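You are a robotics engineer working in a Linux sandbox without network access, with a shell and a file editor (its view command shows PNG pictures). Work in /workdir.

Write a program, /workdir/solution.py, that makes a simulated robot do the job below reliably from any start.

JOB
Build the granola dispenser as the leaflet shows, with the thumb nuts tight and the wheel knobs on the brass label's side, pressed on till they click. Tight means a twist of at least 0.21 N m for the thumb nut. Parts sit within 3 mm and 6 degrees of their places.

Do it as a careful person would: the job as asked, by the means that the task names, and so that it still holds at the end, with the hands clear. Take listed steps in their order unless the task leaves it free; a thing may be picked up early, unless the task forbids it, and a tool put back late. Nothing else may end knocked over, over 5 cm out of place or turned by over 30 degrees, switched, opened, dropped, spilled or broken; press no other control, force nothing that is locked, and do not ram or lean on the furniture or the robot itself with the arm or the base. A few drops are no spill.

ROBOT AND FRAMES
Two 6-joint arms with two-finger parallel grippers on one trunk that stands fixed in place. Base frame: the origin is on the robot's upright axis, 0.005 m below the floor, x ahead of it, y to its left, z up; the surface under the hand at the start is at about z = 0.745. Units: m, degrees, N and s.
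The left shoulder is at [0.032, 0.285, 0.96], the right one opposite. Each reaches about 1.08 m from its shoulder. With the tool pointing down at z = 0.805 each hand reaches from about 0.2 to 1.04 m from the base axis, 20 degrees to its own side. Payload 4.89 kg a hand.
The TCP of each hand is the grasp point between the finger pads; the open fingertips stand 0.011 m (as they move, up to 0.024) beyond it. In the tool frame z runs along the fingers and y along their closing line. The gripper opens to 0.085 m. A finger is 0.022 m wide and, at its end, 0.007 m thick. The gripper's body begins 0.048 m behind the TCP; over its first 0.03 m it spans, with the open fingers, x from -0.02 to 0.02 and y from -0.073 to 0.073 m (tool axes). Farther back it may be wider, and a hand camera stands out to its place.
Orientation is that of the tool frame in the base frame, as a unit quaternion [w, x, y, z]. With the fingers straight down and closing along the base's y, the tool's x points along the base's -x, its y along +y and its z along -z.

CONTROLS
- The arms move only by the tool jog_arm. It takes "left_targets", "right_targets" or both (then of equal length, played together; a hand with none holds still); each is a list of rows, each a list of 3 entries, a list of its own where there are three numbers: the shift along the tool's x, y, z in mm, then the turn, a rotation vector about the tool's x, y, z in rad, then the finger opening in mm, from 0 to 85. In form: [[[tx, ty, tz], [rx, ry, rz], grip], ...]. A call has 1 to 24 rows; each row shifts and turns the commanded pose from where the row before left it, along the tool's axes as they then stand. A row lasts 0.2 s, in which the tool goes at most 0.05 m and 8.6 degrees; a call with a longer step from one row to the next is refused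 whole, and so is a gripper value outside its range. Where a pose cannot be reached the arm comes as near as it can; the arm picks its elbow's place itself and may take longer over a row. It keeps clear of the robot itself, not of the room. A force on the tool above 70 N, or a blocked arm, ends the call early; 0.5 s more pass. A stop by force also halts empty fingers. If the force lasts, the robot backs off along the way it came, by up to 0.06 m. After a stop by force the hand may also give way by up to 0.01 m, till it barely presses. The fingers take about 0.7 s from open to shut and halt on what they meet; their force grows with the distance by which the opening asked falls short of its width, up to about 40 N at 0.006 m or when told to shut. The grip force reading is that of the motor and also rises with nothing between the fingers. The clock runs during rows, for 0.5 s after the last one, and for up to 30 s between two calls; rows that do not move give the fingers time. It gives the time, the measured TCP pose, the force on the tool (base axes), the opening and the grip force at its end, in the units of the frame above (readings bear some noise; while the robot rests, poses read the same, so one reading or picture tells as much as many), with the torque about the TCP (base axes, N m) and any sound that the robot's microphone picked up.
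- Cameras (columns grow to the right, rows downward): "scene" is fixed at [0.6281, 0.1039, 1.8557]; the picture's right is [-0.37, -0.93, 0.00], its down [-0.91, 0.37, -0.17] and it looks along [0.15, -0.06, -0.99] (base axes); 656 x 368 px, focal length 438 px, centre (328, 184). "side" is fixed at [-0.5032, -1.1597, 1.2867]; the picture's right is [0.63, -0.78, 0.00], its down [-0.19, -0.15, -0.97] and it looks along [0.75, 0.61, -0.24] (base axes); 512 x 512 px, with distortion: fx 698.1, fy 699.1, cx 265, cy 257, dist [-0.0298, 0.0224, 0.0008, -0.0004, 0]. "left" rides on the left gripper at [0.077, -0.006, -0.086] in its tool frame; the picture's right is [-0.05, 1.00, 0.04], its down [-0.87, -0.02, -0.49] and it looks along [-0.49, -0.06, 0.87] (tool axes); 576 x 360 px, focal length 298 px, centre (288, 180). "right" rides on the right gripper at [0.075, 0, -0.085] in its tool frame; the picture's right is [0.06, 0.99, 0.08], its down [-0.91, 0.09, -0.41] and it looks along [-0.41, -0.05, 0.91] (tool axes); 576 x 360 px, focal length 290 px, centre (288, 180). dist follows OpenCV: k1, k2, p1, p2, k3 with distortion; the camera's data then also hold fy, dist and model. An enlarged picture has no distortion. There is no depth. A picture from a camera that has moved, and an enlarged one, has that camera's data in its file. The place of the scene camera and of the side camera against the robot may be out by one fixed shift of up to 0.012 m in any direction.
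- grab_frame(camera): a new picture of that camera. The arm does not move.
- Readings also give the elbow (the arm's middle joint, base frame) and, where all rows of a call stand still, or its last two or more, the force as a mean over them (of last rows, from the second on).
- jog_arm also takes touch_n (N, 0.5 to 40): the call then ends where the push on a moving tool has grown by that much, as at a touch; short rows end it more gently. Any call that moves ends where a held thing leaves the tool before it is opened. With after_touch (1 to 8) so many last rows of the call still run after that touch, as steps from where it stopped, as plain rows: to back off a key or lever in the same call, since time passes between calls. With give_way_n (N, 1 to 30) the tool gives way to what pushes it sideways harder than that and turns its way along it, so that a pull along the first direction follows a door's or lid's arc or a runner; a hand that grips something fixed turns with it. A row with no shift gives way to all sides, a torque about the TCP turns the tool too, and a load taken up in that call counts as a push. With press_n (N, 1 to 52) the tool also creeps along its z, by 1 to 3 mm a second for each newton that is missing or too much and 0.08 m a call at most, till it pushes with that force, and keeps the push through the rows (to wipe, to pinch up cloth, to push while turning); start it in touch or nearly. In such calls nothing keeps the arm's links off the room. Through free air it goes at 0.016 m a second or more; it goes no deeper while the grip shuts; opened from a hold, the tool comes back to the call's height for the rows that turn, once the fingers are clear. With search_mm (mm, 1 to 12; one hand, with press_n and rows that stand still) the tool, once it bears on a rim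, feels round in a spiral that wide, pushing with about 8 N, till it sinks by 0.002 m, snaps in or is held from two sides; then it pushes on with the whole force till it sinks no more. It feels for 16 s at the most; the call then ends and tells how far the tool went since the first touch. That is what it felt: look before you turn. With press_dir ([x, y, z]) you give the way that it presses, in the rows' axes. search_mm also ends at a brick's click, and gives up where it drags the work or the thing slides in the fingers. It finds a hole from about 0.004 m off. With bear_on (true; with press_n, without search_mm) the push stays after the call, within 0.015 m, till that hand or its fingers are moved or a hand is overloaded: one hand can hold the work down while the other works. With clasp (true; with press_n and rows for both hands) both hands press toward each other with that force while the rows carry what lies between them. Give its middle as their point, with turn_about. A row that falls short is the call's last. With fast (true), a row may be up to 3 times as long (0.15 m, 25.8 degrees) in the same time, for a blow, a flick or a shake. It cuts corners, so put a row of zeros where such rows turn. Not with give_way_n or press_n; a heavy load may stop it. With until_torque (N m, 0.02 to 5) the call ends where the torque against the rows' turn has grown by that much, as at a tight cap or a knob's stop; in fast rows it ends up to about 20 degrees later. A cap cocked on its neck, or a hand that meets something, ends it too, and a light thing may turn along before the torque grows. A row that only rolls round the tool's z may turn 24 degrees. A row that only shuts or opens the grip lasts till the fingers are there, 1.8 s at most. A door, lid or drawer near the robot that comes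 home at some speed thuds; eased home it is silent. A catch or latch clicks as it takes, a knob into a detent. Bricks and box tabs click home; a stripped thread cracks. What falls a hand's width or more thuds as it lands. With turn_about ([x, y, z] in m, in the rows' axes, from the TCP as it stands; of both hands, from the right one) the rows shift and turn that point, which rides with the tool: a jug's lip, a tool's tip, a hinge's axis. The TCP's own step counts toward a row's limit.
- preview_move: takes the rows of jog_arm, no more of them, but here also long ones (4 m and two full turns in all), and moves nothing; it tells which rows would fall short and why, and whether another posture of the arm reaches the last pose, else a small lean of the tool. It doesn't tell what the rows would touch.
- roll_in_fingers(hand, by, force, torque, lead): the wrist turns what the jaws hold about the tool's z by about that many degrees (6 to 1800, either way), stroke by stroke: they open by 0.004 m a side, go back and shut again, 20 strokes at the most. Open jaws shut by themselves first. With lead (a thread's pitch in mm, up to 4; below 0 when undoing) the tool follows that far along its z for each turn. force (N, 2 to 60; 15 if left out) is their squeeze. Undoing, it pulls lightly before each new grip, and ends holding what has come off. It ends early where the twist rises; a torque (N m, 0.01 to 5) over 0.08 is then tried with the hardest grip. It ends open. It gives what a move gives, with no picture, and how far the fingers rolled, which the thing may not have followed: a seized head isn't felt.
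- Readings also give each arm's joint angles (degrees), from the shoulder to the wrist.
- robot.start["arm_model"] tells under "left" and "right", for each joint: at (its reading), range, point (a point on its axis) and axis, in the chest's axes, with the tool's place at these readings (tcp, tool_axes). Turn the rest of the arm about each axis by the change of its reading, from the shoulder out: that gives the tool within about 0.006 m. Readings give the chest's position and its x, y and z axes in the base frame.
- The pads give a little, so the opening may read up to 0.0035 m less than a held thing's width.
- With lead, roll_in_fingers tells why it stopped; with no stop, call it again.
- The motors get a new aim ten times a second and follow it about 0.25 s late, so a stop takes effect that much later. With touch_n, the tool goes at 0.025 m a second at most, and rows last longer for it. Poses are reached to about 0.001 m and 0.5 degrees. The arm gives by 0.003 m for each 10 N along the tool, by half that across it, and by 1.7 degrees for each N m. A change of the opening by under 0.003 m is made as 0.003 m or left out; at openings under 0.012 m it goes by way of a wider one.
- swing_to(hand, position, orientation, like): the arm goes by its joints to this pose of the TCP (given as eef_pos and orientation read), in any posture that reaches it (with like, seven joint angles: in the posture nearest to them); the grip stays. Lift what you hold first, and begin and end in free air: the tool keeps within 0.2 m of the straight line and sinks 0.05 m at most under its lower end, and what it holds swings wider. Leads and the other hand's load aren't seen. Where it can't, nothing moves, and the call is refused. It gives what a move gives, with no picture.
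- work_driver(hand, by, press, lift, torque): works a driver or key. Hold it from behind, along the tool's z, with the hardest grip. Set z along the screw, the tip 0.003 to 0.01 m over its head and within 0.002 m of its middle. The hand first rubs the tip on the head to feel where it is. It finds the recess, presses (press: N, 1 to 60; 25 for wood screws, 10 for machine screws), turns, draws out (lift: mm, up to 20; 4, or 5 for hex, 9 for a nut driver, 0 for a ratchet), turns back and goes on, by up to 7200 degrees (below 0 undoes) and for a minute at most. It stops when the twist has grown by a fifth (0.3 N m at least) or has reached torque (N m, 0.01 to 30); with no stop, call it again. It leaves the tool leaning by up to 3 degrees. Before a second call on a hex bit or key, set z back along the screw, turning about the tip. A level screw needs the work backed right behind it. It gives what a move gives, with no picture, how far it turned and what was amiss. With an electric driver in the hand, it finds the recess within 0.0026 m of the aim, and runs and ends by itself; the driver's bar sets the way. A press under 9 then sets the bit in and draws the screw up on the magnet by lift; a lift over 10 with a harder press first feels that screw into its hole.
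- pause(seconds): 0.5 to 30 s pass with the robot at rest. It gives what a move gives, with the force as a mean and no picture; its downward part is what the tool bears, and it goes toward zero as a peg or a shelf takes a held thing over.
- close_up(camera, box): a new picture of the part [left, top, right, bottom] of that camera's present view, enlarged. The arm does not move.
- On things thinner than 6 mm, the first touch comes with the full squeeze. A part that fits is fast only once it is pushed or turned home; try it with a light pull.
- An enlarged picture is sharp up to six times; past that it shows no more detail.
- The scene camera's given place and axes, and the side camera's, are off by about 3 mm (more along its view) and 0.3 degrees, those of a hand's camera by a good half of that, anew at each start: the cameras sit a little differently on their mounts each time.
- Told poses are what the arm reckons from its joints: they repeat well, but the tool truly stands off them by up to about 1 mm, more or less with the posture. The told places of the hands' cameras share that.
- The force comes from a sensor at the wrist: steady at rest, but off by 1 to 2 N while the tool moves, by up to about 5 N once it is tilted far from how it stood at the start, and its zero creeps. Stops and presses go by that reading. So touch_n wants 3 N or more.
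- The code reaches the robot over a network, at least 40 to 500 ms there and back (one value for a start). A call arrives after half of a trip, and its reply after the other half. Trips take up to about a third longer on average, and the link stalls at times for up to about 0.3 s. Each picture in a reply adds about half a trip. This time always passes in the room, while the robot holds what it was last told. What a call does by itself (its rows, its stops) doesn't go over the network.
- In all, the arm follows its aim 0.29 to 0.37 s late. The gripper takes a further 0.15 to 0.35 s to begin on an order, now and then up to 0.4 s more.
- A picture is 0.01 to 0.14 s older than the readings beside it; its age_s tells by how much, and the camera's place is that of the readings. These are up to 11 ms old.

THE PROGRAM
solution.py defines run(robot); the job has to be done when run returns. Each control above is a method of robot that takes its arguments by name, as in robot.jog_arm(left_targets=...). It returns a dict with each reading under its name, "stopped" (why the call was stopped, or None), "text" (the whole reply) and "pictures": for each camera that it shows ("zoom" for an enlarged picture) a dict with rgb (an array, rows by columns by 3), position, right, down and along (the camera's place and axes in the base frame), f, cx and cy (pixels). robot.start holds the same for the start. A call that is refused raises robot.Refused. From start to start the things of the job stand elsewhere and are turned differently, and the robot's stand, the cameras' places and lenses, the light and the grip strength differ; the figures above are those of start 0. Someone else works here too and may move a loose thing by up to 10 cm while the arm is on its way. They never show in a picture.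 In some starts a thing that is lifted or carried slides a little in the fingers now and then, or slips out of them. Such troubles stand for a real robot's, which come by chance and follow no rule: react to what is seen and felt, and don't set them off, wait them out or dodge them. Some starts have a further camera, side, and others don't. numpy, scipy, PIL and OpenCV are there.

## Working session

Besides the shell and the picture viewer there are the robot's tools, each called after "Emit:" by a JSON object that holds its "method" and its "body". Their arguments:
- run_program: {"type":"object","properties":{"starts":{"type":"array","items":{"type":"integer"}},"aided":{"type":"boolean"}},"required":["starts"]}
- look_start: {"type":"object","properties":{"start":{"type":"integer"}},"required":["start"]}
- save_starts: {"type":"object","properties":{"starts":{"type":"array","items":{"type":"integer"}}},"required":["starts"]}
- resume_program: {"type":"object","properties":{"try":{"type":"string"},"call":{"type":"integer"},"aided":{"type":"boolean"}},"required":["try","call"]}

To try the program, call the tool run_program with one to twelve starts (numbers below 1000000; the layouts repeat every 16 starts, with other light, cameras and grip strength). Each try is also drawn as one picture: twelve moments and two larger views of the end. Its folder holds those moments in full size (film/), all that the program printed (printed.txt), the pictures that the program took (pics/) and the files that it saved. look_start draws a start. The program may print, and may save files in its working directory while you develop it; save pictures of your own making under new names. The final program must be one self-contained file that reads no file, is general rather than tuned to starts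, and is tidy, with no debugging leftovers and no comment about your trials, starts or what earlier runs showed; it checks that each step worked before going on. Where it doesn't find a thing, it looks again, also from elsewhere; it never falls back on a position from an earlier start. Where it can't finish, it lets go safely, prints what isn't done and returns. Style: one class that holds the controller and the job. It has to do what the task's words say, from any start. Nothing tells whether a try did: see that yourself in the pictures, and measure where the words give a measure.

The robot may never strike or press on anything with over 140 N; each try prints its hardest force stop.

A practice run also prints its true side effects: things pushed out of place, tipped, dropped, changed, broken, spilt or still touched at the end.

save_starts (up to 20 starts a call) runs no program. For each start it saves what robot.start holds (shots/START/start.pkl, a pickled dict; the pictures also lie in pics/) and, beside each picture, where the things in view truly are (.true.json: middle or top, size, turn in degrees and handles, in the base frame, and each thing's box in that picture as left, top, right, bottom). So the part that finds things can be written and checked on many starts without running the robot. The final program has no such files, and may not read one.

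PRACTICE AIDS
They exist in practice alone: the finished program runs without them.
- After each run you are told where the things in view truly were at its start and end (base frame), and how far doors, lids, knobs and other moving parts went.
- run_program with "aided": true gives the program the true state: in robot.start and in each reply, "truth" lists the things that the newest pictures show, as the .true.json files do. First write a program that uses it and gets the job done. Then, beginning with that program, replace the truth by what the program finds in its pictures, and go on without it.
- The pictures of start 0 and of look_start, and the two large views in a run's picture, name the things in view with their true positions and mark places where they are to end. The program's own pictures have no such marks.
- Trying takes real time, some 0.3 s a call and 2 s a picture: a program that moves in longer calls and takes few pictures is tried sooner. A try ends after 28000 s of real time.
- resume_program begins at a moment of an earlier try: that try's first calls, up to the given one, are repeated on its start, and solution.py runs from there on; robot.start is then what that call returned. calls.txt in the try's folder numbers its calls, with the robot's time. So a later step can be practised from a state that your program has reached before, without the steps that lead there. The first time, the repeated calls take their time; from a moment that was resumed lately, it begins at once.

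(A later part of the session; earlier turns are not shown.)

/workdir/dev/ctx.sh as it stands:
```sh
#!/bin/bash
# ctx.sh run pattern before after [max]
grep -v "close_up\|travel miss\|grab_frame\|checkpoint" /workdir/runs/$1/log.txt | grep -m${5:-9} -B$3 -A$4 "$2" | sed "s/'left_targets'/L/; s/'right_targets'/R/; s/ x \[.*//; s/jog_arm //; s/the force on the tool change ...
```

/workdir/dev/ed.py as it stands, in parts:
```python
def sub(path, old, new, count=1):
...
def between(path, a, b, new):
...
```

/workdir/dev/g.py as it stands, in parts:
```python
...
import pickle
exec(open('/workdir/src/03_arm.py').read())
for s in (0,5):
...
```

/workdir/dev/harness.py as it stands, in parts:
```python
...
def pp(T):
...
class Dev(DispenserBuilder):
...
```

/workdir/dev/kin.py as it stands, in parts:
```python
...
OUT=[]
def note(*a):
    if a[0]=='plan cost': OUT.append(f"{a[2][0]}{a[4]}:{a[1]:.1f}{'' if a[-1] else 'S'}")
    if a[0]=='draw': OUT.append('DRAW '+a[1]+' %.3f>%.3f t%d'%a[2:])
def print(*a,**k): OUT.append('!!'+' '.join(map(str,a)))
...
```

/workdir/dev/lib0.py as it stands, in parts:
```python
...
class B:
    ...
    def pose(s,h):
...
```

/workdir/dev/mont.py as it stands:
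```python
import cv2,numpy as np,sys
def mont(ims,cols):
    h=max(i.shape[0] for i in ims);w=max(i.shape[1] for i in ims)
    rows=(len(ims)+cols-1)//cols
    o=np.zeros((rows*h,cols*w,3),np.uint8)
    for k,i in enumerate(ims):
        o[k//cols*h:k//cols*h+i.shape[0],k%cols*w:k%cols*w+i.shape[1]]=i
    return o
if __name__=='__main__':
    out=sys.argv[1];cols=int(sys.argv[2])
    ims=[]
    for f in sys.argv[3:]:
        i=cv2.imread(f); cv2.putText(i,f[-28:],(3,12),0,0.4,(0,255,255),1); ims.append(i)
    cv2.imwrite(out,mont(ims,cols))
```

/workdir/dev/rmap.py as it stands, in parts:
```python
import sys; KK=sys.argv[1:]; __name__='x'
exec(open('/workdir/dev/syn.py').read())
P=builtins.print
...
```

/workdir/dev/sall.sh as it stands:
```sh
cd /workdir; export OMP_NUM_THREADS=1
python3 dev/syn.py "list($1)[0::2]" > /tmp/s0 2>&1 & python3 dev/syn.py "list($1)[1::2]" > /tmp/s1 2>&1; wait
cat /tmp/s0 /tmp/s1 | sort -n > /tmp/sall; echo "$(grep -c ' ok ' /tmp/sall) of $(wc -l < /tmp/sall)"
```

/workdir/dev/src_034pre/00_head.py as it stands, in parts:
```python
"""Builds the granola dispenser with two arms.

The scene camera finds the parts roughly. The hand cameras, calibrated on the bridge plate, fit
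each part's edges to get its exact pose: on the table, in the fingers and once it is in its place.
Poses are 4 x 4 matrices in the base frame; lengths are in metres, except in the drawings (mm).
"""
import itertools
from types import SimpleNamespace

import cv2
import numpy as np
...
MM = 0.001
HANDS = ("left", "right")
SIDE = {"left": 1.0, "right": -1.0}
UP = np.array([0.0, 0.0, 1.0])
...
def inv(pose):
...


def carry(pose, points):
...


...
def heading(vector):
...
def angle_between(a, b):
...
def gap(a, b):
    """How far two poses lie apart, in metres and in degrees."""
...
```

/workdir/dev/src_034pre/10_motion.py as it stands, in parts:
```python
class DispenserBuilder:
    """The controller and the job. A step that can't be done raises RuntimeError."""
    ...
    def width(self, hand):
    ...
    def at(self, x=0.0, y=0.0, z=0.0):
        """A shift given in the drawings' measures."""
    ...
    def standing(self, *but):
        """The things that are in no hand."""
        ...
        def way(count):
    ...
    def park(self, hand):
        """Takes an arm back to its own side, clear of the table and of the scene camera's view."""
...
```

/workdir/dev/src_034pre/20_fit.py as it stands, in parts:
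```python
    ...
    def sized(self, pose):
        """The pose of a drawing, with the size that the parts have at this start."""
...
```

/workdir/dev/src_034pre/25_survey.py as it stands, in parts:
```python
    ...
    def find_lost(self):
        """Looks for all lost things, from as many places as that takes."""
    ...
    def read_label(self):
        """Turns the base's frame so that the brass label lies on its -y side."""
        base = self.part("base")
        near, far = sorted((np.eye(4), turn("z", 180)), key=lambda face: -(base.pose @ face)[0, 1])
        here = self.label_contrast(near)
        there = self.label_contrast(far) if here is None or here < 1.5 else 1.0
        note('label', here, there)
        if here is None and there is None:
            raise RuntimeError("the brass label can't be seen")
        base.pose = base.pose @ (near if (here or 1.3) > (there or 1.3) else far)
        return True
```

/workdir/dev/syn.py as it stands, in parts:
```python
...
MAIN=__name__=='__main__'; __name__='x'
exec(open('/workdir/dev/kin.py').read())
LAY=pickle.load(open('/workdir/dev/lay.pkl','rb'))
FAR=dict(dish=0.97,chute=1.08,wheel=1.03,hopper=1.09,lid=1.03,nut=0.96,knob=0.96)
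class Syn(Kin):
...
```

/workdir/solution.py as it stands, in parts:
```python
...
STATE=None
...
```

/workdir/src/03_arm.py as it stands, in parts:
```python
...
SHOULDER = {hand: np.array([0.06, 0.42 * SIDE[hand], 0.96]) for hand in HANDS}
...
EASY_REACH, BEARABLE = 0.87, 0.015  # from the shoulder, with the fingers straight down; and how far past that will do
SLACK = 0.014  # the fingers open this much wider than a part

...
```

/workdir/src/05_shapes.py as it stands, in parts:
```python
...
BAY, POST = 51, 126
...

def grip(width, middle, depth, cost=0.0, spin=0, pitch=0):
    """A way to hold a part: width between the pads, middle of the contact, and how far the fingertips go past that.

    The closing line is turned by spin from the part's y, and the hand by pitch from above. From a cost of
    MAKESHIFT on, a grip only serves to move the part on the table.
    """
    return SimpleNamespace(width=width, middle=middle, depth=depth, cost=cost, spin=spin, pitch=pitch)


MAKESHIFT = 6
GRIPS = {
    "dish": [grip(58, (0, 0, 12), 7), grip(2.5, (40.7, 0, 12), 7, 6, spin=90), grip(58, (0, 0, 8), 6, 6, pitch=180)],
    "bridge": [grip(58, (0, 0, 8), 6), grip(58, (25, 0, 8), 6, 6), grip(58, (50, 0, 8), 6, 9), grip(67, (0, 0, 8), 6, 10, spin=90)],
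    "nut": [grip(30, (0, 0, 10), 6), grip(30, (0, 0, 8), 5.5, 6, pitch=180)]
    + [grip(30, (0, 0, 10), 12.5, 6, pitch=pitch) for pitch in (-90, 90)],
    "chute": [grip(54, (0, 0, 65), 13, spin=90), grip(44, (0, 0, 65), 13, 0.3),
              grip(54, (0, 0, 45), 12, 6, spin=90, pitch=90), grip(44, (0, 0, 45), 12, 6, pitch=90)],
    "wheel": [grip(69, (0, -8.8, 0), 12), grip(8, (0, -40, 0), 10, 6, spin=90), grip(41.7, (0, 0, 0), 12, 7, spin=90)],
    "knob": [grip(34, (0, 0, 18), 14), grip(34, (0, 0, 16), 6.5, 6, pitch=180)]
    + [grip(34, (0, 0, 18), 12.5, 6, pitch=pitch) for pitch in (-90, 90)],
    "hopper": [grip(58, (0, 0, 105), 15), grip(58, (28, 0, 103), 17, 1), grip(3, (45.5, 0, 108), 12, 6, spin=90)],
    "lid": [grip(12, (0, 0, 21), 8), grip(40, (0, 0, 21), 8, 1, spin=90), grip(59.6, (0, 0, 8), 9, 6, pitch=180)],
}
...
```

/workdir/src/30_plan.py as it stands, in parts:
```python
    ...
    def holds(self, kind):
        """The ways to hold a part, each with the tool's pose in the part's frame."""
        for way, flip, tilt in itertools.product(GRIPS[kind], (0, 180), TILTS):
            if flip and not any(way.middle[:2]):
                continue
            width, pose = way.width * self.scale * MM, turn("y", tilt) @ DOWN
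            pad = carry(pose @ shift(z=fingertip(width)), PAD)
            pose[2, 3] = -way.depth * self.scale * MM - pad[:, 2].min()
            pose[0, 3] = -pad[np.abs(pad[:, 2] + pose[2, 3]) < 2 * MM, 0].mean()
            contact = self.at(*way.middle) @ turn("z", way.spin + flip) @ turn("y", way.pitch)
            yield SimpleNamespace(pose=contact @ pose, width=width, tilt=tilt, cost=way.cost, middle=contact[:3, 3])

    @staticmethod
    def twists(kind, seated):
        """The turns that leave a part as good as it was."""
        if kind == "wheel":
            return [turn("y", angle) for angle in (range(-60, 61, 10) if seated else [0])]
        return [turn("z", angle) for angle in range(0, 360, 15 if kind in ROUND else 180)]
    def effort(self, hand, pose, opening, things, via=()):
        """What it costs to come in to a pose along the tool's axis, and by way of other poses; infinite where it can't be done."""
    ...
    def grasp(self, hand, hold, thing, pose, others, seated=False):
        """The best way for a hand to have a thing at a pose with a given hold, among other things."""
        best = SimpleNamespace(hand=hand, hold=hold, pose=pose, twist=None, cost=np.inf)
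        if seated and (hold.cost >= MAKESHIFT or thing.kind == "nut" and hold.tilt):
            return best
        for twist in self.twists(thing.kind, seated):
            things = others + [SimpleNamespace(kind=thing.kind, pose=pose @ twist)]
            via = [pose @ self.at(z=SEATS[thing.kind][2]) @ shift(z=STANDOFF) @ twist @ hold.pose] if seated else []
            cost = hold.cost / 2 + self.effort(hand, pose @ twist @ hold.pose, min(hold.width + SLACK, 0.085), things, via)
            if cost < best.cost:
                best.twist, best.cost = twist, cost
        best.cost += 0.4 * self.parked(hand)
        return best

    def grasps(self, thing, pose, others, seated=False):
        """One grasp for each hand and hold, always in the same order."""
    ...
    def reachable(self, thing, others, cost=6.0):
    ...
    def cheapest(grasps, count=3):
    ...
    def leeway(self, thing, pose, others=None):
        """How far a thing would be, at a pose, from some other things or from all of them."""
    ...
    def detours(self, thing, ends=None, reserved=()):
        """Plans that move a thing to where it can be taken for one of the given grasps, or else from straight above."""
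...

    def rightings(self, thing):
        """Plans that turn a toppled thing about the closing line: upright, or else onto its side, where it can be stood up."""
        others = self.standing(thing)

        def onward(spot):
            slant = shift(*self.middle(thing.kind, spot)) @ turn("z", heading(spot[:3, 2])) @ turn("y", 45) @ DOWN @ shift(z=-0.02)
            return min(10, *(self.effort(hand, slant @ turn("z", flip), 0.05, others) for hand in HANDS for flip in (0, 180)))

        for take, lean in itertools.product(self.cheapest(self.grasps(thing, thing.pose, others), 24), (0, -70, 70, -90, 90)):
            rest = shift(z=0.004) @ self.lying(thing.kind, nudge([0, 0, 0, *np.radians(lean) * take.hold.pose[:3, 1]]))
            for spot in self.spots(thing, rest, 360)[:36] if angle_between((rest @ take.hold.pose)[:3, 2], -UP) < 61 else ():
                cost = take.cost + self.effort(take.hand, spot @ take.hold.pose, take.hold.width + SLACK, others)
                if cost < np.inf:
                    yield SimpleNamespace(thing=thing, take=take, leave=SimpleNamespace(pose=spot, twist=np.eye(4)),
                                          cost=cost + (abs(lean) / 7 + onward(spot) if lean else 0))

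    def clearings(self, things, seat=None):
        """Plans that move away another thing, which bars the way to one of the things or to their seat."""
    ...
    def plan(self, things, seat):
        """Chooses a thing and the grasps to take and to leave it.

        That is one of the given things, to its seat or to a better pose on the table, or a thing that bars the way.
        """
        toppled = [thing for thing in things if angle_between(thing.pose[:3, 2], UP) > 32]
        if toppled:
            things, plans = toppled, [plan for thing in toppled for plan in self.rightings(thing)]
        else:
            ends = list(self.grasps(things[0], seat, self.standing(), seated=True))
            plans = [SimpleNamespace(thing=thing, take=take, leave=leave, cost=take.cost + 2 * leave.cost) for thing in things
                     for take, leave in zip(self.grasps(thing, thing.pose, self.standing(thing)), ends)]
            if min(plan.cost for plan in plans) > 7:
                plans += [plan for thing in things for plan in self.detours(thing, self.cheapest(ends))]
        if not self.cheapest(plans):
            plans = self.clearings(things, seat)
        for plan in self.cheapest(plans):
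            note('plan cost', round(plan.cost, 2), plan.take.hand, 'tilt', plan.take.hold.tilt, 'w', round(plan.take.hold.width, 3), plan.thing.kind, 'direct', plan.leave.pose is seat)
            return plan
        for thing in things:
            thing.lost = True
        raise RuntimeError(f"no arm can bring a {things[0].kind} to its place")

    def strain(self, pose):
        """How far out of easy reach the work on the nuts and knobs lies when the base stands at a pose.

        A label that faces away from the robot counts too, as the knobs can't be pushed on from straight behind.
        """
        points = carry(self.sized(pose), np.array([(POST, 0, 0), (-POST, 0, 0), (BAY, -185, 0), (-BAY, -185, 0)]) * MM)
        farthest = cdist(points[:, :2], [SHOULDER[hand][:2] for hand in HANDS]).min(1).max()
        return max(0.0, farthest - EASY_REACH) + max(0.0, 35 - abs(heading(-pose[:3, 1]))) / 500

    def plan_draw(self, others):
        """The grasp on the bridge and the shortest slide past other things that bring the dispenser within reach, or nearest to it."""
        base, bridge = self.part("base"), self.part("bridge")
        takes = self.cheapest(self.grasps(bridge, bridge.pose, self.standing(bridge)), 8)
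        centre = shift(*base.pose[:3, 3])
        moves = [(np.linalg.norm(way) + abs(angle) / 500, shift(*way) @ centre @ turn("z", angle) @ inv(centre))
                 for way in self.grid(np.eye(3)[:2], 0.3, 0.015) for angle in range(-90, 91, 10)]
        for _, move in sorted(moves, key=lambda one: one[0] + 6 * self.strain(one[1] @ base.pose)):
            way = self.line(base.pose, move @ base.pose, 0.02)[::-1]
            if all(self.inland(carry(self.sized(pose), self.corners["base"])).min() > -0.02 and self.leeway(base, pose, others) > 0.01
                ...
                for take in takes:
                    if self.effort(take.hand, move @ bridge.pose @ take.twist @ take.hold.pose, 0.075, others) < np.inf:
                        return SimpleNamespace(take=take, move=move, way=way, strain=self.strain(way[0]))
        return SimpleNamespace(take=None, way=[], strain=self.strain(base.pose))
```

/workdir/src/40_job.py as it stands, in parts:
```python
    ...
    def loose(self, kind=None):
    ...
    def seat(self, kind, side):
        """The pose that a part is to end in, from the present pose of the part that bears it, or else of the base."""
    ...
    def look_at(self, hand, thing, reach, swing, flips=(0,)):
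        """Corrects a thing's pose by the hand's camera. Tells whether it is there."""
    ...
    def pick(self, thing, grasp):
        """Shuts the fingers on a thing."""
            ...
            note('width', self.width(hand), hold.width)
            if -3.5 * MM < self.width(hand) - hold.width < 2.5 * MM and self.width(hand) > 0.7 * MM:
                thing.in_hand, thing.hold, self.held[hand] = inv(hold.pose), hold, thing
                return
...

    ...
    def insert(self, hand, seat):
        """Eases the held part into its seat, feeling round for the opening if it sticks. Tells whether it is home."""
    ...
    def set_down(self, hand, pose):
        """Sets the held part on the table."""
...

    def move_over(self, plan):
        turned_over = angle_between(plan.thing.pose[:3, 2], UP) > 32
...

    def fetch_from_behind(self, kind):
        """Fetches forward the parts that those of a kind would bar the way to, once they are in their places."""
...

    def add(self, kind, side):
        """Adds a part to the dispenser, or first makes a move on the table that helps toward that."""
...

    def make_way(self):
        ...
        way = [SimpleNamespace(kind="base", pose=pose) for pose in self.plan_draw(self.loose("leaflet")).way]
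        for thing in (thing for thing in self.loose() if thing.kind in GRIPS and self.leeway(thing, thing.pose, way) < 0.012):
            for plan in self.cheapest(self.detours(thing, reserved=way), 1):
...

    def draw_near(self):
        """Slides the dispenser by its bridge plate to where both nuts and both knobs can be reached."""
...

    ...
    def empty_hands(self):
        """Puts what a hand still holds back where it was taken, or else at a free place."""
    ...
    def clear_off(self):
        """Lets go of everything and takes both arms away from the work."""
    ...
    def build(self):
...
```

View /tmp/a.png

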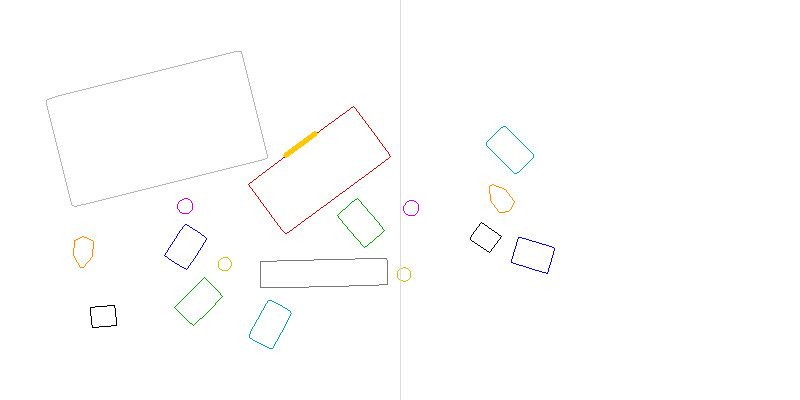

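```bash
cd /workdir && grep -n "SLACK" src/*.py | cut -c1-170; cat > /tmp/e.py <<'EOF'
import sys; sys.path.insert(0,'/workdir/dev')
from ed import *
P='src/30_plan.py'; J='src/40_job.py'; S='src/05_shapes.py'
sub(S,'''def grip(width, middle, depth, cost=0.0, spin=0, pitch=0):''','''def grip(width, middle, depth, cost=0.0, spin=0, pitch=0, skew=0):''')
sub(S,'''    The closing line is turned by spin from the part's y, and the hand by pitch from above. From a cost of
    MAKESHIFT on, a grip only serves to move the part on the table.
    """
    return SimpleNamespace(width=width, middle=middle, depth=depth, cost=cost, spin=spin, pitch=pitch)''','''    The closing line is turned by spin from the part's y, and the hand by pitch from above. A part that lies askew
    in the fingers may be wider by skew. From a cost of MAKESHIFT on, a grip only serves to move the part on the table.
    """
    return SimpleNamespace(width=width, middle=middle, depth=depth, cost=cost, spin=spin, pitch=pitch, skew=skew)''')
sub(S,'''grip(44, (0, 0, 45), 12, 6, pitch=90)],''','''grip(44, (0, 0, 45), 12, 6, pitch=90)]
    + [grip(69.7, (0, 0, 65), 13, 8, spin=spin) for spin in (-51, 51)],''')
sub(S,'''grip(3, (45.5, 0, 108), 12, 6, spin=90)],''','''grip(3, (45.5, 0, 108), 12, 6, spin=90)]
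    + [grip(58, (24, 0, 103), 17, 10, spin=spin, skew=16) for spin in (-20, 20)],''')
sub(P,'''            yield SimpleNamespace(pose=contact @ pose, width=width, tilt=tilt, cost=way.cost, middle=contact[:3, 3])''','''            yield SimpleNamespace(pose=contact @ pose, middle=contact[:3, 3], tilt=tilt, cost=way.cost, width=width,
                                  widest=width + way.skew * MM, opening=min(width + way.skew * MM + SLACK, WIDE_OPEN))''')
sub(P,"min(hold.width + SLACK, 0.085), things, via)","hold.opening, things, via)")
sub(P,"take.hold.width + SLACK","take.hold.opening")
sub(J,"min(hold.width + SLACK, 0.085)","hold.opening")
sub(J,"hold.width + SLACK","hold.opening",0)
sub(J,"if -3.5 * MM < self.width(hand) - hold.width < 2.5 * MM and self.width(hand) > 0.7 * MM:","if max(hold.width - 3.5 * MM, 0.7 * MM) < self.width(hand) < hold.widest + 2.5 * MM:")
sub('src/03_arm.py',"SLACK = 0.014  # the fingers open this much wider than a part","WIDE_OPEN, SLACK = 0.085, 0.014  # the fingers' widest opening; and how much wider than a part they open")
for f in ('src/10_motion.py','src/15_look.py',J): sub(f,"0.085","WIDE_OPEN",0)
between(P,"    def strain(self, pose):","    def plan_draw",'''    def strain(self, pose):
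        """How far out of easy reach the work on the nuts, knobs and hoppers lies when the base stands at a pose.

        A label that faces away from the robot counts too, as the knobs can't be pushed on from straight behind.
        """
        places = np.array([(side * x, y, 0, high) for x, y, high in ((POST, 0, 0), (BAY, -185, 0), (BAY, 0, 30)) for side in (-1, 1)]) * MM
        reaches = cdist(carry(self.sized(pose), places[:, :3])[:, :2], [SHOULDER[hand][:2] for hand in HANDS]).min(1) + places[:, 3]
        return max(0.0, reaches.max() - EASY_REACH) + max(0.0, 35 - abs(heading(-pose[:3, 1]))) / 500

''')
sub(P,'''                    if self.effort(take.hand, move @ bridge.pose @ take.twist @ take.hold.pose, 0.075, others) < np.inf:
''','''                    goal, *via = (pose @ inv(base.pose) @ bridge.pose @ take.twist @ take.hold.pose for pose in way)
                    if self.effort(take.hand, goal, take.hold.opening, others, via) < np.inf:
''')
between(J,"    def fetch_from_behind(self, kind):","    def add(self",'''    def move_aside(self, plans):
        """Carries out the best of some plans that move a thing on the table. Tells whether there was one."""
        for plan in self.cheapest(plans, 1):
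            note('plan cost', round(plan.cost, 2), plan.take.hand, 'tilt', plan.take.hold.tilt, 'w', 0, plan.thing.kind, 'direct', False)
            self.move_over(plan)
            return True
        return False

    def fetch_from_behind(self, kind):
        """Fetches forward the parts that those of a kind would bar the way to, once they are in their places."""
        coming = [SimpleNamespace(kind=kind, pose=self.seat(kind, side)) for side in (-1, 1)]
        fixed = [thing for thing in self.things if thing.side is not None or thing.kind == "leaflet"]
        for thing in self.standing(*fixed) * 2:
            others = self.standing(thing)
            if not self.reachable(thing, others + coming) and (self.reachable(thing, others) or not self.reachable(thing, fixed + coming)):
                if not self.move_aside(self.detours(thing)):
                    self.move_aside(self.clearings([thing]))
        return True

''')
between(J,"        for thing in (thing for thing in self.loose() if thing.kind in GRIPS and self.leeway","    def draw_near",'''        barring = (thing for thing in self.loose() if thing.kind in GRIPS and self.leeway(thing, thing.pose, way) < 0.012)
        return not any(self.move_aside(self.detours(thing, reserved=way)) for thing in barring)

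''')
sub('src/25_survey.py','''        if here is None and there is None:
''','''        if here is None and there is None:
            front = SimpleNamespace(kind="base", pose=base.pose @ near @ self.at(y=-100))
            self.move_aside(self.detours(min(self.loose(), key=lambda thing: gap(thing.pose, front.pose)[0]), reserved=[front]))
''')
EOF
python3 /tmp/e.py; OMP_NUM_THREADS=1 python3 dev/rmap.py chute hopper
cat > dev/gr.py <<'EOF'
def run(robot):
    d = Dev(robot, STATE)
    all_holds = d.holds
    for kind, cost, tilts in (('chute', 8, (60, 45, 30, 60)), ('hopper', 10, (60, 52, 45, 60))):
        for tilt in tilts:
            d.holds = lambda k: (h for h in all_holds(k) if h.cost == cost and abs(h.tilt) == tilt)
            ends = [SimpleNamespace(hand=hand, hold=next(all_holds(kind)), cost=0) for hand in HANDS]
            plans = d.cheapest((p for t in d.loose(kind) for p in d.detours(t, ends) if gap(p.leave.pose, t.pose)[0] > 0.05), 1)
            if not plans: print('no plan', kind, tilt); continue
            p = plans[0]
            try:
                d.pick(p.thing, p.take); w = d.width(p.take.hand)
                d.set_down(p.take.hand, p.leave.pose @ p.leave.twist); want = p.thing.pose
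                print(kind, tilt, 'w', w, p.take.hold.width, d.look_at(p.take.hand, p.thing, 0.02, 25), pp(inv(want) @ p.thing.pose))
            except RuntimeError as e:
                print('trouble', kind, tilt, e); d.holds = all_holds; d.empty_hands(); d.find_lost()
    d.holds = all_holds; d.clear_off()
EOF
dev/mk.sh dev/gr.py runs/033_start91/ck_0083.txt
```

```text
src/03_arm.py:13:SLACK = 0.014  # the fingers open this much wider than a part
src/30_plan.py:47:            cost = hold.cost / 2 + self.effort(hand, pose @ twist @ hold.pose, min(hold.width + SLACK, 0.085), things, via)
src/30_plan.py:112:                cost = take.cost + self.effort(take.hand, spot @ take.hold.pose, take.hold.width + SLACK, others)
src/40_job.py:87:        self.opening[hand] = min(hold.width + SLACK, 0.085)
src/40_job.py:100:            self.set_fingers(hand, hold.width + SLACK)
src/40_job.py:238:        self.set_fingers(hand, thing.hold.width + SLACK)
src/40_job.py:320:            self.set_fingers(hand, take.hold.width + SLACK)
src/40_job.py:377:                    hand, pose @ inv(thing.in_hand), thing.hold.width + SLACK, self.standing()) < np.inf), thing.pose))
chute [1.081, 1.075, 1.066, 1.066, 1.072, 1.075, 1.072, 1.072, 1.078, 1.078] real [(1.058, 19), (1.042, 18), (1.039, 29), (1.028, 56), (0.99, 18), (0.978, 24), (0.973, 35)]
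hopper [1.106, 1.103, 1.1, 1.094, 1.081, 1.069, 1.078, 1.081, 1.078, 1.072] real [(1.076, 43), (1.048, 43), (1.043, 42), (1.028, 63), (1.022, 77), (1.0, 18), (0.997, 54)]
```

Emit:
{"method": "resume_program", "body": {"try": "033_start91", "call": 83}}

```text
start 91: the program ran to its end; ended at 446 s after 152 calls; force stops 0; side effects: none; picture: runs/035_start91/film.png
truly, at the start (base frame, m): granola dispenser base middle [0.818, 0.09, 0.783], turned -92.0 degrees; bridge plate middle [0.649, 0.192, 0.736], turned 109.0 degrees; crumb dish middle [0.663, 0.527, 0.739], turned 79.0 degrees; granola chute middle [0.958, 0.205, 0.768], turned -53.0 degrees; portion wheel middle [0.69, 0.435, 0.749], turned -61.0 degrees; granola hopper middle [0.805, 0.576, 0.789], turned 53.0 degrees; hopper lid middle [0.805, -0.27, 0.744], turned -165.0 degrees; crumb dish middle [0.803, -0.13, 0.739], turned -133.0 degrees; granola chute middle [1.024, 0.025, 0.768], turned 176.0 degrees; portion wheel middle [0.853, 0.377, 0.749], turned 33.0 degrees; granola hopper middle [0.976, -0.274, 0.789], turned -142.0 degrees; hopper lid middle [0.971, 0.12, 0.744], turned -154.0 degrees; thumb nut middle [0.738, 0.275, 0.738], turned -145.0 degrees; wheel knob middle [0.569, 0.445, 0.742], turned 137.0 degrees; thumb nut middle [0.861, -0.32, 0.738], turned 89.0 degrees; wheel knob middle [0.696, -0.269, 0.742], turned -81.0 degrees
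truly, at the end (base frame, m): granola dispenser base middle [0.818, 0.09, 0.783], turned -92.0 degrees; bridge plate middle [0.649, 0.192, 0.736], turned 109.0 degrees; crumb dish middle [0.663, 0.527, 0.739], turned 79.0 degrees; granola chute middle [0.958, 0.205, 0.768], turned -53.0 degrees; portion wheel middle [0.69, 0.435, 0.749], turned -61.0 degrees; granola hopper middle [0.805, 0.576, 0.789], turned 53.0 degrees; hopper lid middle [0.805, -0.27, 0.744], turned -165.0 degrees; crumb dish middle [0.803, -0.13, 0.739], turned -133.0 degrees; granola chute middle [0.68, -0.02, 0.768], turned 120.0 degrees; portion wheel middle [0.853, 0.377, 0.749], turned 33.0 degrees; granola hopper middle [0.72, -0.109, 0.795], turned 179.0 degrees; hopper lid middle [0.971, 0.12, 0.744], turned -154.0 degrees; thumb nut middle [0.738, 0.275, 0.738], turned -145.0 degrees; wheel knob middle [0.569, 0.445, 0.742], turned 137.0 degrees; thumb nut middle [0.861, -0.32, 0.738], turned 89.0 degrees; wheel knob middle [0.696, -0.269, 0.742], turned -81.0 degrees
chute 60 w 0.0683 0.0689079475960514 True [2.2 1.8 -0.9 | -0.00 -0.00 -0.17]
chute 45 w 0.0689 0.0689079475960514 True [-0.5 0.2 -0.6 | -0.00 -0.00 0.35]
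chute 30 w 0.0689 0.0689079475960514 True [0.2 0.4 -0.8 | -0.00 -0.00 -0.18]
chute 60 w 0.0683 0.0689079475960514 True [0.4 0.5 -0.2 | -0.00 -0.00 -0.04]
hopper 60 w 0.0576 0.0573409033080485 False [0.0 -0.0 0.0 | 0.00 0.00 0.00]
trouble hopper 52 the hopper isn't where it was
trouble hopper 45 the fingers missed the hopper
trouble hopper 60 the hopper isn't where it was
```

```bash
cd /workdir && ls runs/035_start91/f_*hopper* | head -8; python3 dev/mont.py /tmp/m.png 3 $(ls runs/035_start91/f_*hopper* | head -6); W=150 dev/ctx.sh 035_start91 "width 0.0576" 3 12 1
```

```text
runs/035_start91/f_0137_013_hopper.jpg
runs/035_start91/f_0140_014_hopper.jpg
runs/035_start91/f_0147_015_hopper.jpg
runs/035_start91/f_0149_016_hopper.jpg
runs/035_start91/f_0176_017_hopper.jpg
runs/035_start91/f_0179_018_hopper.jpg
runs/035_start91/f_0207_019_hopper.jpg
   # fit hopper [140] share 0.69 [976.6 -274.0 730.2 | 0.01 -0.01 -141.64]
   # look hopper moved [-0.2 -0.2 -0.2 | 0.01 -0.01 0.02]
141 {R: 2} 241.8 r [0.9562, -0.2892, 0.8351] F[-2.1, -0.5, 0.6] w0.0576 g49.4 
   # width 0.0576 0.0573409033080485
142 {R: 11} 244.8 r [0.6964, -0.1087, 0.9036] F[-1.3, -1.1, -2.8] w0.0576 g49.6 
143 {R: 5, touch_n: 12} 247.7 r [0.6965, -0.1088, 0.8599] F[-2.0, -1.0, -3.0] w0.0576 g49.3 
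144 {R: 17, touch_n: 4} 249.7 r [0.6965, -0.1083, 0.8502] F[-1.3, -2.1, -1.9] w0.0576 g48.7 stopped in row 7: TOUCH
145 {R: 2} 251.2 r [0.6964, -0.1083, 0.8502] F[-1.6, -1.3, -2.8] w0.0852 g0.1 
146 {R: 8} 253.6 r [0.628, -0.1079, 0.8899] F[-0.7, -1.0, -2.3] w0.0852 g0.0 
   # fit hopper [147] share 0.19 [733.1 -110.3 730.3 | 0.00 0.00 177.58]
   # look hopper moved [-8.8 14.2 -0.1 | 0.00 0.00 -22.42]
   # hopper 60 w 0.0576 0.0573409033080485 False [0.0 -0.0 0.0 | 0.00 0.00 0.00]
148 {R: 4, touch_n: 12} 256.9 r [0.6309, -0.1083, 0.8853] F[-1.5, -1.1, -2.0] w0.0852 g0.2 
   # fit hopper [149] share 0.25 [721.2 -102.6 730.4 | -0.00 0.00 -159.59]
   # look hopper moved [-0.2 2.8 -0.0 | -0.00 0.00 0.41]
   # trouble hopper 52 the hopper isnt where it was
```

View /tmp/m.png

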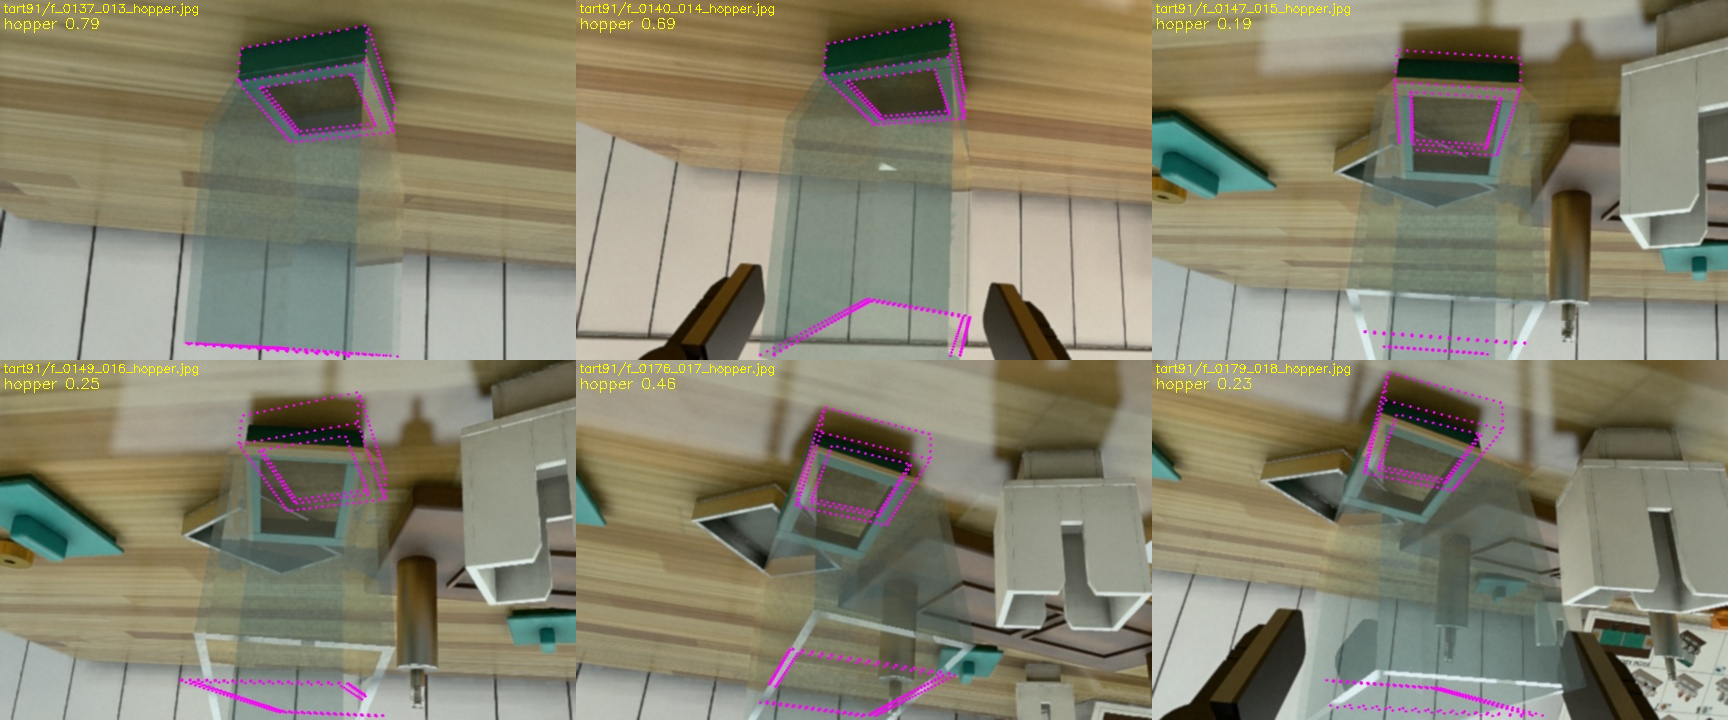

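```bash
cd /workdir && cat > /tmp/e.py <<'EOF'
import sys; sys.path.insert(0,'/workdir/dev')
from ed import *
P='src/30_plan.py'; J='src/40_job.py'; S='src/05_shapes.py'
sub(S,", pitch=0, skew=0):",", pitch=0):")
sub(S,''' A part that lies askew
    in the fingers may be wider by skew. From a cost of MAKESHIFT on, a grip''',''' From a cost of
    MAKESHIFT on, a grip''')
sub(S,", skew=skew)",")")
sub(S,'''grip(3, (45.5, 0, 108), 12, 6, spin=90)]
    + [grip(58, (24, 0, 103), 17, 10, spin=spin, skew=16) for spin in (-20, 20)],''','''grip(3, (45.5, 0, 108), 12, 6, spin=90),
               grip(58, (42, 0, 100), 17, 8)],''')
sub(P,'''cost=way.cost, width=width,
                                  widest=width + way.skew * MM, opening=min(width + way.skew * MM + SLACK, WIDE_OPEN))''','''cost=way.cost,
                                  width=width, opening=min(width + SLACK, WIDE_OPEN))''')
sub(J,"hold.widest","hold.width")
sub('dev/gr.py',"(('chute', 8, (60, 45, 30, 60)), ('hopper', 10, (60, 52, 45, 60)))","(('hopper', 8, (60, 52, 45, 60)),)")
EOF
python3 /tmp/e.py; OMP_NUM_THREADS=1 python3 dev/rmap.py hopper; dev/mk.sh dev/gr.py runs/033_start91/ck_0083.txt
```

```text
hopper [1.119, 1.116, 1.103, 1.084, 1.059, 1.069, 1.078, 1.081, 1.078, 1.072] real [(1.076, 43), (1.048, 43), (1.043, 42), (1.028, 63), (1.022, 77), (1.0, 18), (0.997, 54)]
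```

Emit:
{"method": "resume_program", "body": {"try": "033_start91", "call": 83}}

```text
start 91: the program ran to its end; ended at 273 s after 74 calls; force stops 0; side effects: none; picture: runs/036_start91/film.png
truly, at the start (base frame, m): granola dispenser base middle [0.818, 0.09, 0.783], turned -92.0 degrees; bridge plate middle [0.649, 0.192, 0.736], turned 109.0 degrees; crumb dish middle [0.663, 0.527, 0.739], turned 79.0 degrees; granola chute middle [0.958, 0.205, 0.768], turned -53.0 degrees; portion wheel middle [0.69, 0.435, 0.749], turned -61.0 degrees; granola hopper middle [0.805, 0.576, 0.789], turned 53.0 degrees; hopper lid middle [0.805, -0.27, 0.744], turned -165.0 degrees; crumb dish middle [0.803, -0.13, 0.739], turned -133.0 degrees; granola chute middle [1.024, 0.025, 0.768], turned 176.0 degrees; portion wheel middle [0.853, 0.377, 0.749], turned 33.0 degrees; granola hopper middle [0.976, -0.274, 0.789], turned -142.0 degrees; hopper lid middle [0.971, 0.12, 0.744], turned -154.0 degrees; thumb nut middle [0.738, 0.275, 0.738], turned -145.0 degrees; wheel knob middle [0.569, 0.445, 0.742], turned 137.0 degrees; thumb nut middle [0.861, -0.32, 0.738], turned 89.0 degrees; wheel knob middle [0.696, -0.269, 0.742], turned -81.0 degrees
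truly, at the end (base frame, m): granola dispenser base middle [0.818, 0.09, 0.783], turned -92.0 degrees; bridge plate middle [0.649, 0.192, 0.736], turned 109.0 degrees; crumb dish middle [0.663, 0.527, 0.739], turned 79.0 degrees; granola chute middle [0.958, 0.205, 0.768], turned -53.0 degrees; portion wheel middle [0.69, 0.435, 0.749], turned -61.0 degrees; granola hopper middle [0.921, 0.301, 0.789], turned 0.0 degrees; hopper lid middle [0.805, -0.27, 0.744], turned -165.0 degrees; crumb dish middle [0.803, -0.13, 0.739], turned -133.0 degrees; granola chute middle [1.024, 0.025, 0.768], turned 176.0 degrees; portion wheel middle [0.853, 0.377, 0.749], turned 33.0 degrees; granola hopper middle [0.976, -0.274, 0.789], turned -142.0 degrees; hopper lid middle [0.971, 0.12, 0.744], turned -154.0 degrees; thumb nut middle [0.738, 0.275, 0.738], turned -145.0 degrees; wheel knob middle [0.569, 0.445, 0.742], turned 137.0 degrees; thumb nut middle [0.861, -0.32, 0.738], turned 89.0 degrees; wheel knob middle [0.696, -0.269, 0.742], turned -81.0 degrees
hopper 60 w 0.0571 0.0573409033080485 True [0.2 0.2 0.2 | -0.00 0.00 -0.50]
trouble hopper 52 the fingers missed the hopper
hopper 45 w 0.0585 0.0573409033080485 True [1.4 0.2 -0.2 | 0.00 0.01 0.70]
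hopper 60 w 0.0571 0.0573409033080485 True [-0.9 -1.3 0.1 | 0.00 -0.01 -0.20]
```

```bash
cd /workdir && W=150 dev/ctx.sh 036_start91 "fingers missed\|trouble" 9 0 1
```

```text
   # look hopper moved [0.1 -0.4 -0.1 | 0.00 0.00 0.06]
99 {L: 3} 148.4 l [0.9216, 0.2996, 0.8601] F[-0.9, -1.2, 0.1] w0.0712 g0.1 
100 {L: 10, touch_n: 5} 151.1 l [0.9577, 0.2996, 0.8337] F[-1.0, -1.3, 2.4] w0.0712 g0.1 
   # fit hopper [101] share 0.71 [919.5 299.2 730.6 | 0.00 0.00 -0.39]
   # look hopper moved [-0.3 -0.2 0.1 | 0.00 0.00 0.05]
102 {L: 2} 153.6 l [0.9569, 0.2996, 0.8367] F[-1.0, -1.2, 9.5] w0.0612 g39.7 
   # width 0.0612 0.0573409033080485
103 {L: 2} 156.2 l [0.9564, 0.3, 0.8371] F[-0.9, -1.1, -0.4] w0.0721 g0.2 
104 {L: 7} 158.4 l [0.894, 0.2987, 0.8775] F[-0.7, -0.9, -0.1] w0.0721 g0.1 
   # trouble hopper 52 the fingers missed the hopper
```

```bash
cd /workdir && sed -i 's/FAR=dict(dish=0.97,chute=1.08,wheel=1.03,hopper=1.09,/FAR=dict(dish=0.97,chute=1.08,wheel=1.03,hopper=1.09,/' dev/syn.py && bash dev/sall.sh "[107,124,128,135,137,153,169,188,189,217,243,259]"; sed 's/\(!![^!]*\)\(\1\)*/\1/g' /tmp/sall | cut -c1-330
```

```text
7 of 12
107 ok |di l-10:1.1 r0:3.0S r-20:15.4S l0:2.0 |br l20:9.3S l-10:0.6 l0:2.6S l0:2.2S l0:2.0S l0:2.0S |dr DRAW [39.2 145.6 40.00] 0.259>0.000 t-10 |nu l0:1.7 r0:6.5 |ch r-10:0.5 r-10:1.8 (chute 0pts) |wh l0:1.4 l10:0.6 |kn l-45:3.9 l-45:3.5 |ho l0:0.2 l0:0.2 |li l-20:3.6 l10:3.6 t 86
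124 ok |di r-20:3.3 l-20:3.3 |br l38:4.1 l0:2.1S l0:2.0S |dr DRAW [175.6 135.0 90.00] 0.247>0.000 t-30 |nu l0:1.6 r0:2.8 |ch r0:0.7 r-20:1.4 |wh r-10:0.1 l0:2.1 |kn l60:3.0 r-45:4.7 |ho r0:0.3 l0:1.7 |li l-20:5.0 r20:4.8 t 64
128 ok |di r-10:0.6 l0:3.6S r10:1.9 |br r0:0.6 |dr |nu r0:3.3 r0:4.9 (nut 0pts) |ch r0:0.4 l-38:13.4S r0:1.4 |wh r0:0.7 r-30:0.9 |kn r60:2.9 l60:4.3 r-30:6.8S |ho r-10:0.7 l-20:9.8S r0:1.8 |li r-20:3.3 l-38:5.9 t 34
135 ok NOLABEL |di l30:2.4 r0:4.1S l-20:2.2 |br l-20:1.2 l0:2.2S |dr DRAW [91.8 174.6 60.00] 0.218>0.000 t-20 |nu l0:1.8 l0:3.3 |ch l0:0.6 l-20:1.1 |wh l0:0.3 r0:1.7 |kn l60:4.7 l60:3.6 |ho l0:0.1 l0:0.3 |li l-20:3.9 r-30:5.8 t 38
137 ok |di l-10:0.2 r-10:3.7S l10:1.7 |br l0:0.3 |dr DRAW [118.6 -18.2 -0.00] 0.111>0.000 t0 |nu l-10:3.7S l0:1.6 r0:4.4S l0:2.8 l-45:12.1S |ch l0:0.6 l-10:0.7 |wh l0:0.3 l38:2.7 |kn l60:3.4 l60:3.6 |ho l0:0.3 r-45:4.5 |li l-20:4.9 l20:3.8 t 39
153 BAD |di l0:0.7 l-10:1.0 l-20:8.5S |br l0:0.7 |dr |nu l0:1.6 l10:5.1S l0:1.5 |ch l0:0.2 !!no arm can bring a chute to its place. FAIL second chute t 14
169 BAD |di l0:0.6 l0:0.7 |br l0:0.8 |dr DRAW [-5.5 -29.5 0.00] 0.022>0.000 t0 |nu l0:1.8 l0:1.8 |ch l0:0.1 l-30:2.4 |wh l-20:0.9 l38:3.7 |kn l60:2.9 l60:2.9 |ho l0:0.7 !!no arm can bring a hopper to its place. FAIL second hopper t 28
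188 ok |di r0:4.2 l-20:2.6 |br l38:3.4 |dr DRAW [10.2 137.9 70.00] 0.240>0.000 t-30 |nu r0:3.1 l0:4.1 |ch l-20:1.4 r0:1.8 |wh r0:0.4 l45:3.4 |kn l60:3.3 r-45:4.7 |ho r0:0.1 r-10:0.3 |li r-20:4.4 r-20:5.2 t 30
189 BAD |di l45:5.7 r-10:4.5S l-20:2.6 |br l38:3.1 l0:2.2S l0:2.0S |dr DRAW [172.1 141.7 50.00] 0.319>0.000 t38 |nu l0:1.8 r0:4.6S l0:2.9 |ch l0:0.5 !!no arm can bring a chute to its place. FAIL second chute t 38
217 BAD |di l-10:0.8 l10:0.8 |br l0:0.6 |dr DRAW [58.6 121.6 30.00] 0.202>0.000 t0 |nu l0:1.6 l-10:3.7S l0:1.6 |ch l0:0.6 l0:0.6 |wh l0:0.5 l0:0.6 |kn l60:3.8 l-45:3.2 |ho l0:0.2 !!no arm can bring a hopper to its place. FAIL second hopper t 29
243 BAD |di r0:0.7 r-10:0.8 r-20:6.4S |br r0:0.8 |dr |nu r0:1.7 r0:1.7 |ch r-10:0.4 r-38:2.2 |wh r0:0.7 l-30:5.2S r-10:1.9 |kn r60:2.9 r60:3.2 |ho r-10:3.1 !!no arm can bring a hopper to its place. FAIL second hopper t 27
259 ok |di r-10:0.2 r10:0.7 |br r-10:0.5 |dr DRAW [-27.0 -46.9 -80.00] 0.128>0.005 t-10 |nu r0:1.7 r-10:3.9S r0:1.7 |ch r0:0.1 r-20:0.8 |wh r20:1.0 r-20:1.1 |kn r60:2.9 r60:3.1 |ho r-20:2.5 l0:6.3S r0:4.3 |li r-20:3.3 r-30:5.4 t 37
```

```bash
cd /workdir && cat > /tmp/d.py <<'EOF'
import sys; __name__='x'
exec(open('/workdir/dev/syn.py').read())
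P=builtins.print
def show(g): return [(x.hand[0],x.hold.tilt,round(x.hold.width*1000),round(float(x.cost),1)) for x in k.cheapest(g,3)]
TS={h:np.array([0.032,0.285*SIDE[h],0.96]) for h in HANDS}
for s,kind in ((153,'chute'),(189,'chute'),(169,'hopper'),(217,'hopper'),(243,'hopper')):
    k=Syn(s)
    for h in HANDS: k.park(h)
    t=max(k.loose(kind),key=lambda t:t.pose[0,3])
    P(s,t.pose[:3,3],round(min(np.linalg.norm(t.pose[:2,3]-SHOULDER[h][:2]) for h in HANDS),3),round(np.hypot(*t.pose[:2,3]),3),'alone',show(k.grasps(t,t.pose,[])))
P(sorted([(round(float(np.hypot(*p[:2,3])),3),kk,round(float(p[0,3]),2),round(float(p[1,3]),2)) for s in range(16) for kk,p in LAY[s][2] if kk!='leaflet'])[::-1][:10])
P(sorted([(round(float(p[0,3]),3),kk,round(float(p[1,3]),2)) for s in range(16) for kk,p in LAY[s][2] if kk!='leaflet'])[::-1][:10])
EOF
OMP_NUM_THREADS=1 python3 /tmp/d.py
```

```text
153 [ 1.08 -0.12  0.73] 1.067 1.089 alone []
189 [ 1.13 -0.32  0.74] 1.073 1.172 alone []
169 [ 1.1  -0.14  0.73] 1.077 1.109 alone []
217 [1.08 0.06 0.73] 1.086 1.085 alone []
243 [1.09 0.15 0.73] 1.064 1.101 alone []
[(1.205, 'nut', 0.93, -0.76), (1.127, 'hopper', 0.94, -0.63), (1.127, 'dish', 0.83, 0.77), (1.125, 'chute', 1.08, -0.31), (1.124, 'chute', 0.92, 0.64), (1.123, 'chute', 1.09, 0.28), (1.094, 'chute', 1.04, -0.35), (1.078, 'hopper', 0.94, 0.53), (1.078, 'chute', 1.07, -0.11), (1.076, 'hopper', 1.07, -0.15)]
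[(1.089, 'chute', 0.28), (1.082, 'chute', -0.31), (1.072, 'chute', -0.11), (1.066, 'hopper', -0.15), (1.063, 'hopper', -0.12), (1.058, 'hopper', -0.17), (1.055, 'hopper', 0.01), (1.055, 'hopper', -0.19), (1.038, 'chute', -0.27), (1.036, 'chute', -0.35)]
```

```bash
cd /workdir && cat > /tmp/e.py <<'EOF'
import sys; sys.path.insert(0,'/workdir/dev')
from ed import *
P='src/30_plan.py'; J='src/40_job.py'; S='src/05_shapes.py'
between(J,"    def move_over(self, plan):","    def fetch_from_behind",'''    def move_over(self, plans):
        """Moves a thing on the table by the best of some plans. Tells whether there was one."""
        for plan in self.cheapest(plans, 1):
            note('move over', plan.thing.kind, round(plan.cost, 2), plan.take.hand, 'tilt', plan.take.hold.tilt)
            turned_over = self.toppled(plan.thing)
            self.pick(plan.thing, plan.take)
            self.set_down(plan.take.hand, plan.leave.pose @ plan.leave.twist)
            plan.thing.lost = turned_over
            return True
        return False

''')
sub(J,"self.move_aside(","self.move_over(",0)
sub('src/25_survey.py',"self.move_aside(","self.move_over(",0)
sub(J,"                self.move_over(plan)\n        return self.part","                self.move_over([plan])\n        return self.part")
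sub(P,"toppled = [thing for thing in things if angle_between(thing.pose[:3, 2], UP) > 32]","toppled = list(filter(self.toppled, things))")
sub(P,'''    def rightings(self, thing):''','''    @staticmethod
    def toppled(thing):
        return angle_between(thing.pose[:3, 2], UP) > 32

    def rightings(self, thing):''')
between('src/00_head.py','"""Builds','import itertools','''"""Builds the granola dispenser with two arms.

The scene camera finds the parts roughly. The hands' cameras, calibrated on the finger pads, fit a
drawing of each part to its edges for the exact pose: on the table, in the fingers and in its place.
A model of the arms picks the hand, the grip and the way. A part that is moved or slips out is looked
for anew, and the step is begun again.

Poses are 4 x 4 matrices in the base frame; lengths are in metres, except in the drawings (mm).
"""
''')
sub('dev/kin.py',"    if a[0]=='draw'","    if a[0]=='move over' and not OUT[-1].endswith('S'): OUT.append(f'{a[3][0]}{a[5]}:{a[2]:.1f}M')\n    if a[0]=='draw'")
EOF
python3 /tmp/e.py; cat > dev/final.sh <<'EOF'
#!/bin/bash
cd /workdir; out=${1:-solution.py}
cat src/*.py | grep -v '^ *note(' > $out
printf '\n\ndef run(robot):\n    DispenserBuilder(robot).build()\n' >> $out
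python3 -m py_compile $out && wc $out
EOF
chmod +x dev/final.sh; dev/final.sh /tmp/final.py; python3 -m pyflakes /tmp/final.py 2>&1 | head; awk 'length>130' /tmp/final.py | wc -l; awk 'length>120' /tmp/final.py | wc -l; awk 'length>140' /tmp/final.py | wc -l; dev/mk.sh dev/full.py
```

```text
 1726 11913 98302 /tmp/final.py
python3.13: No module named pyflakes
20
63
2
```

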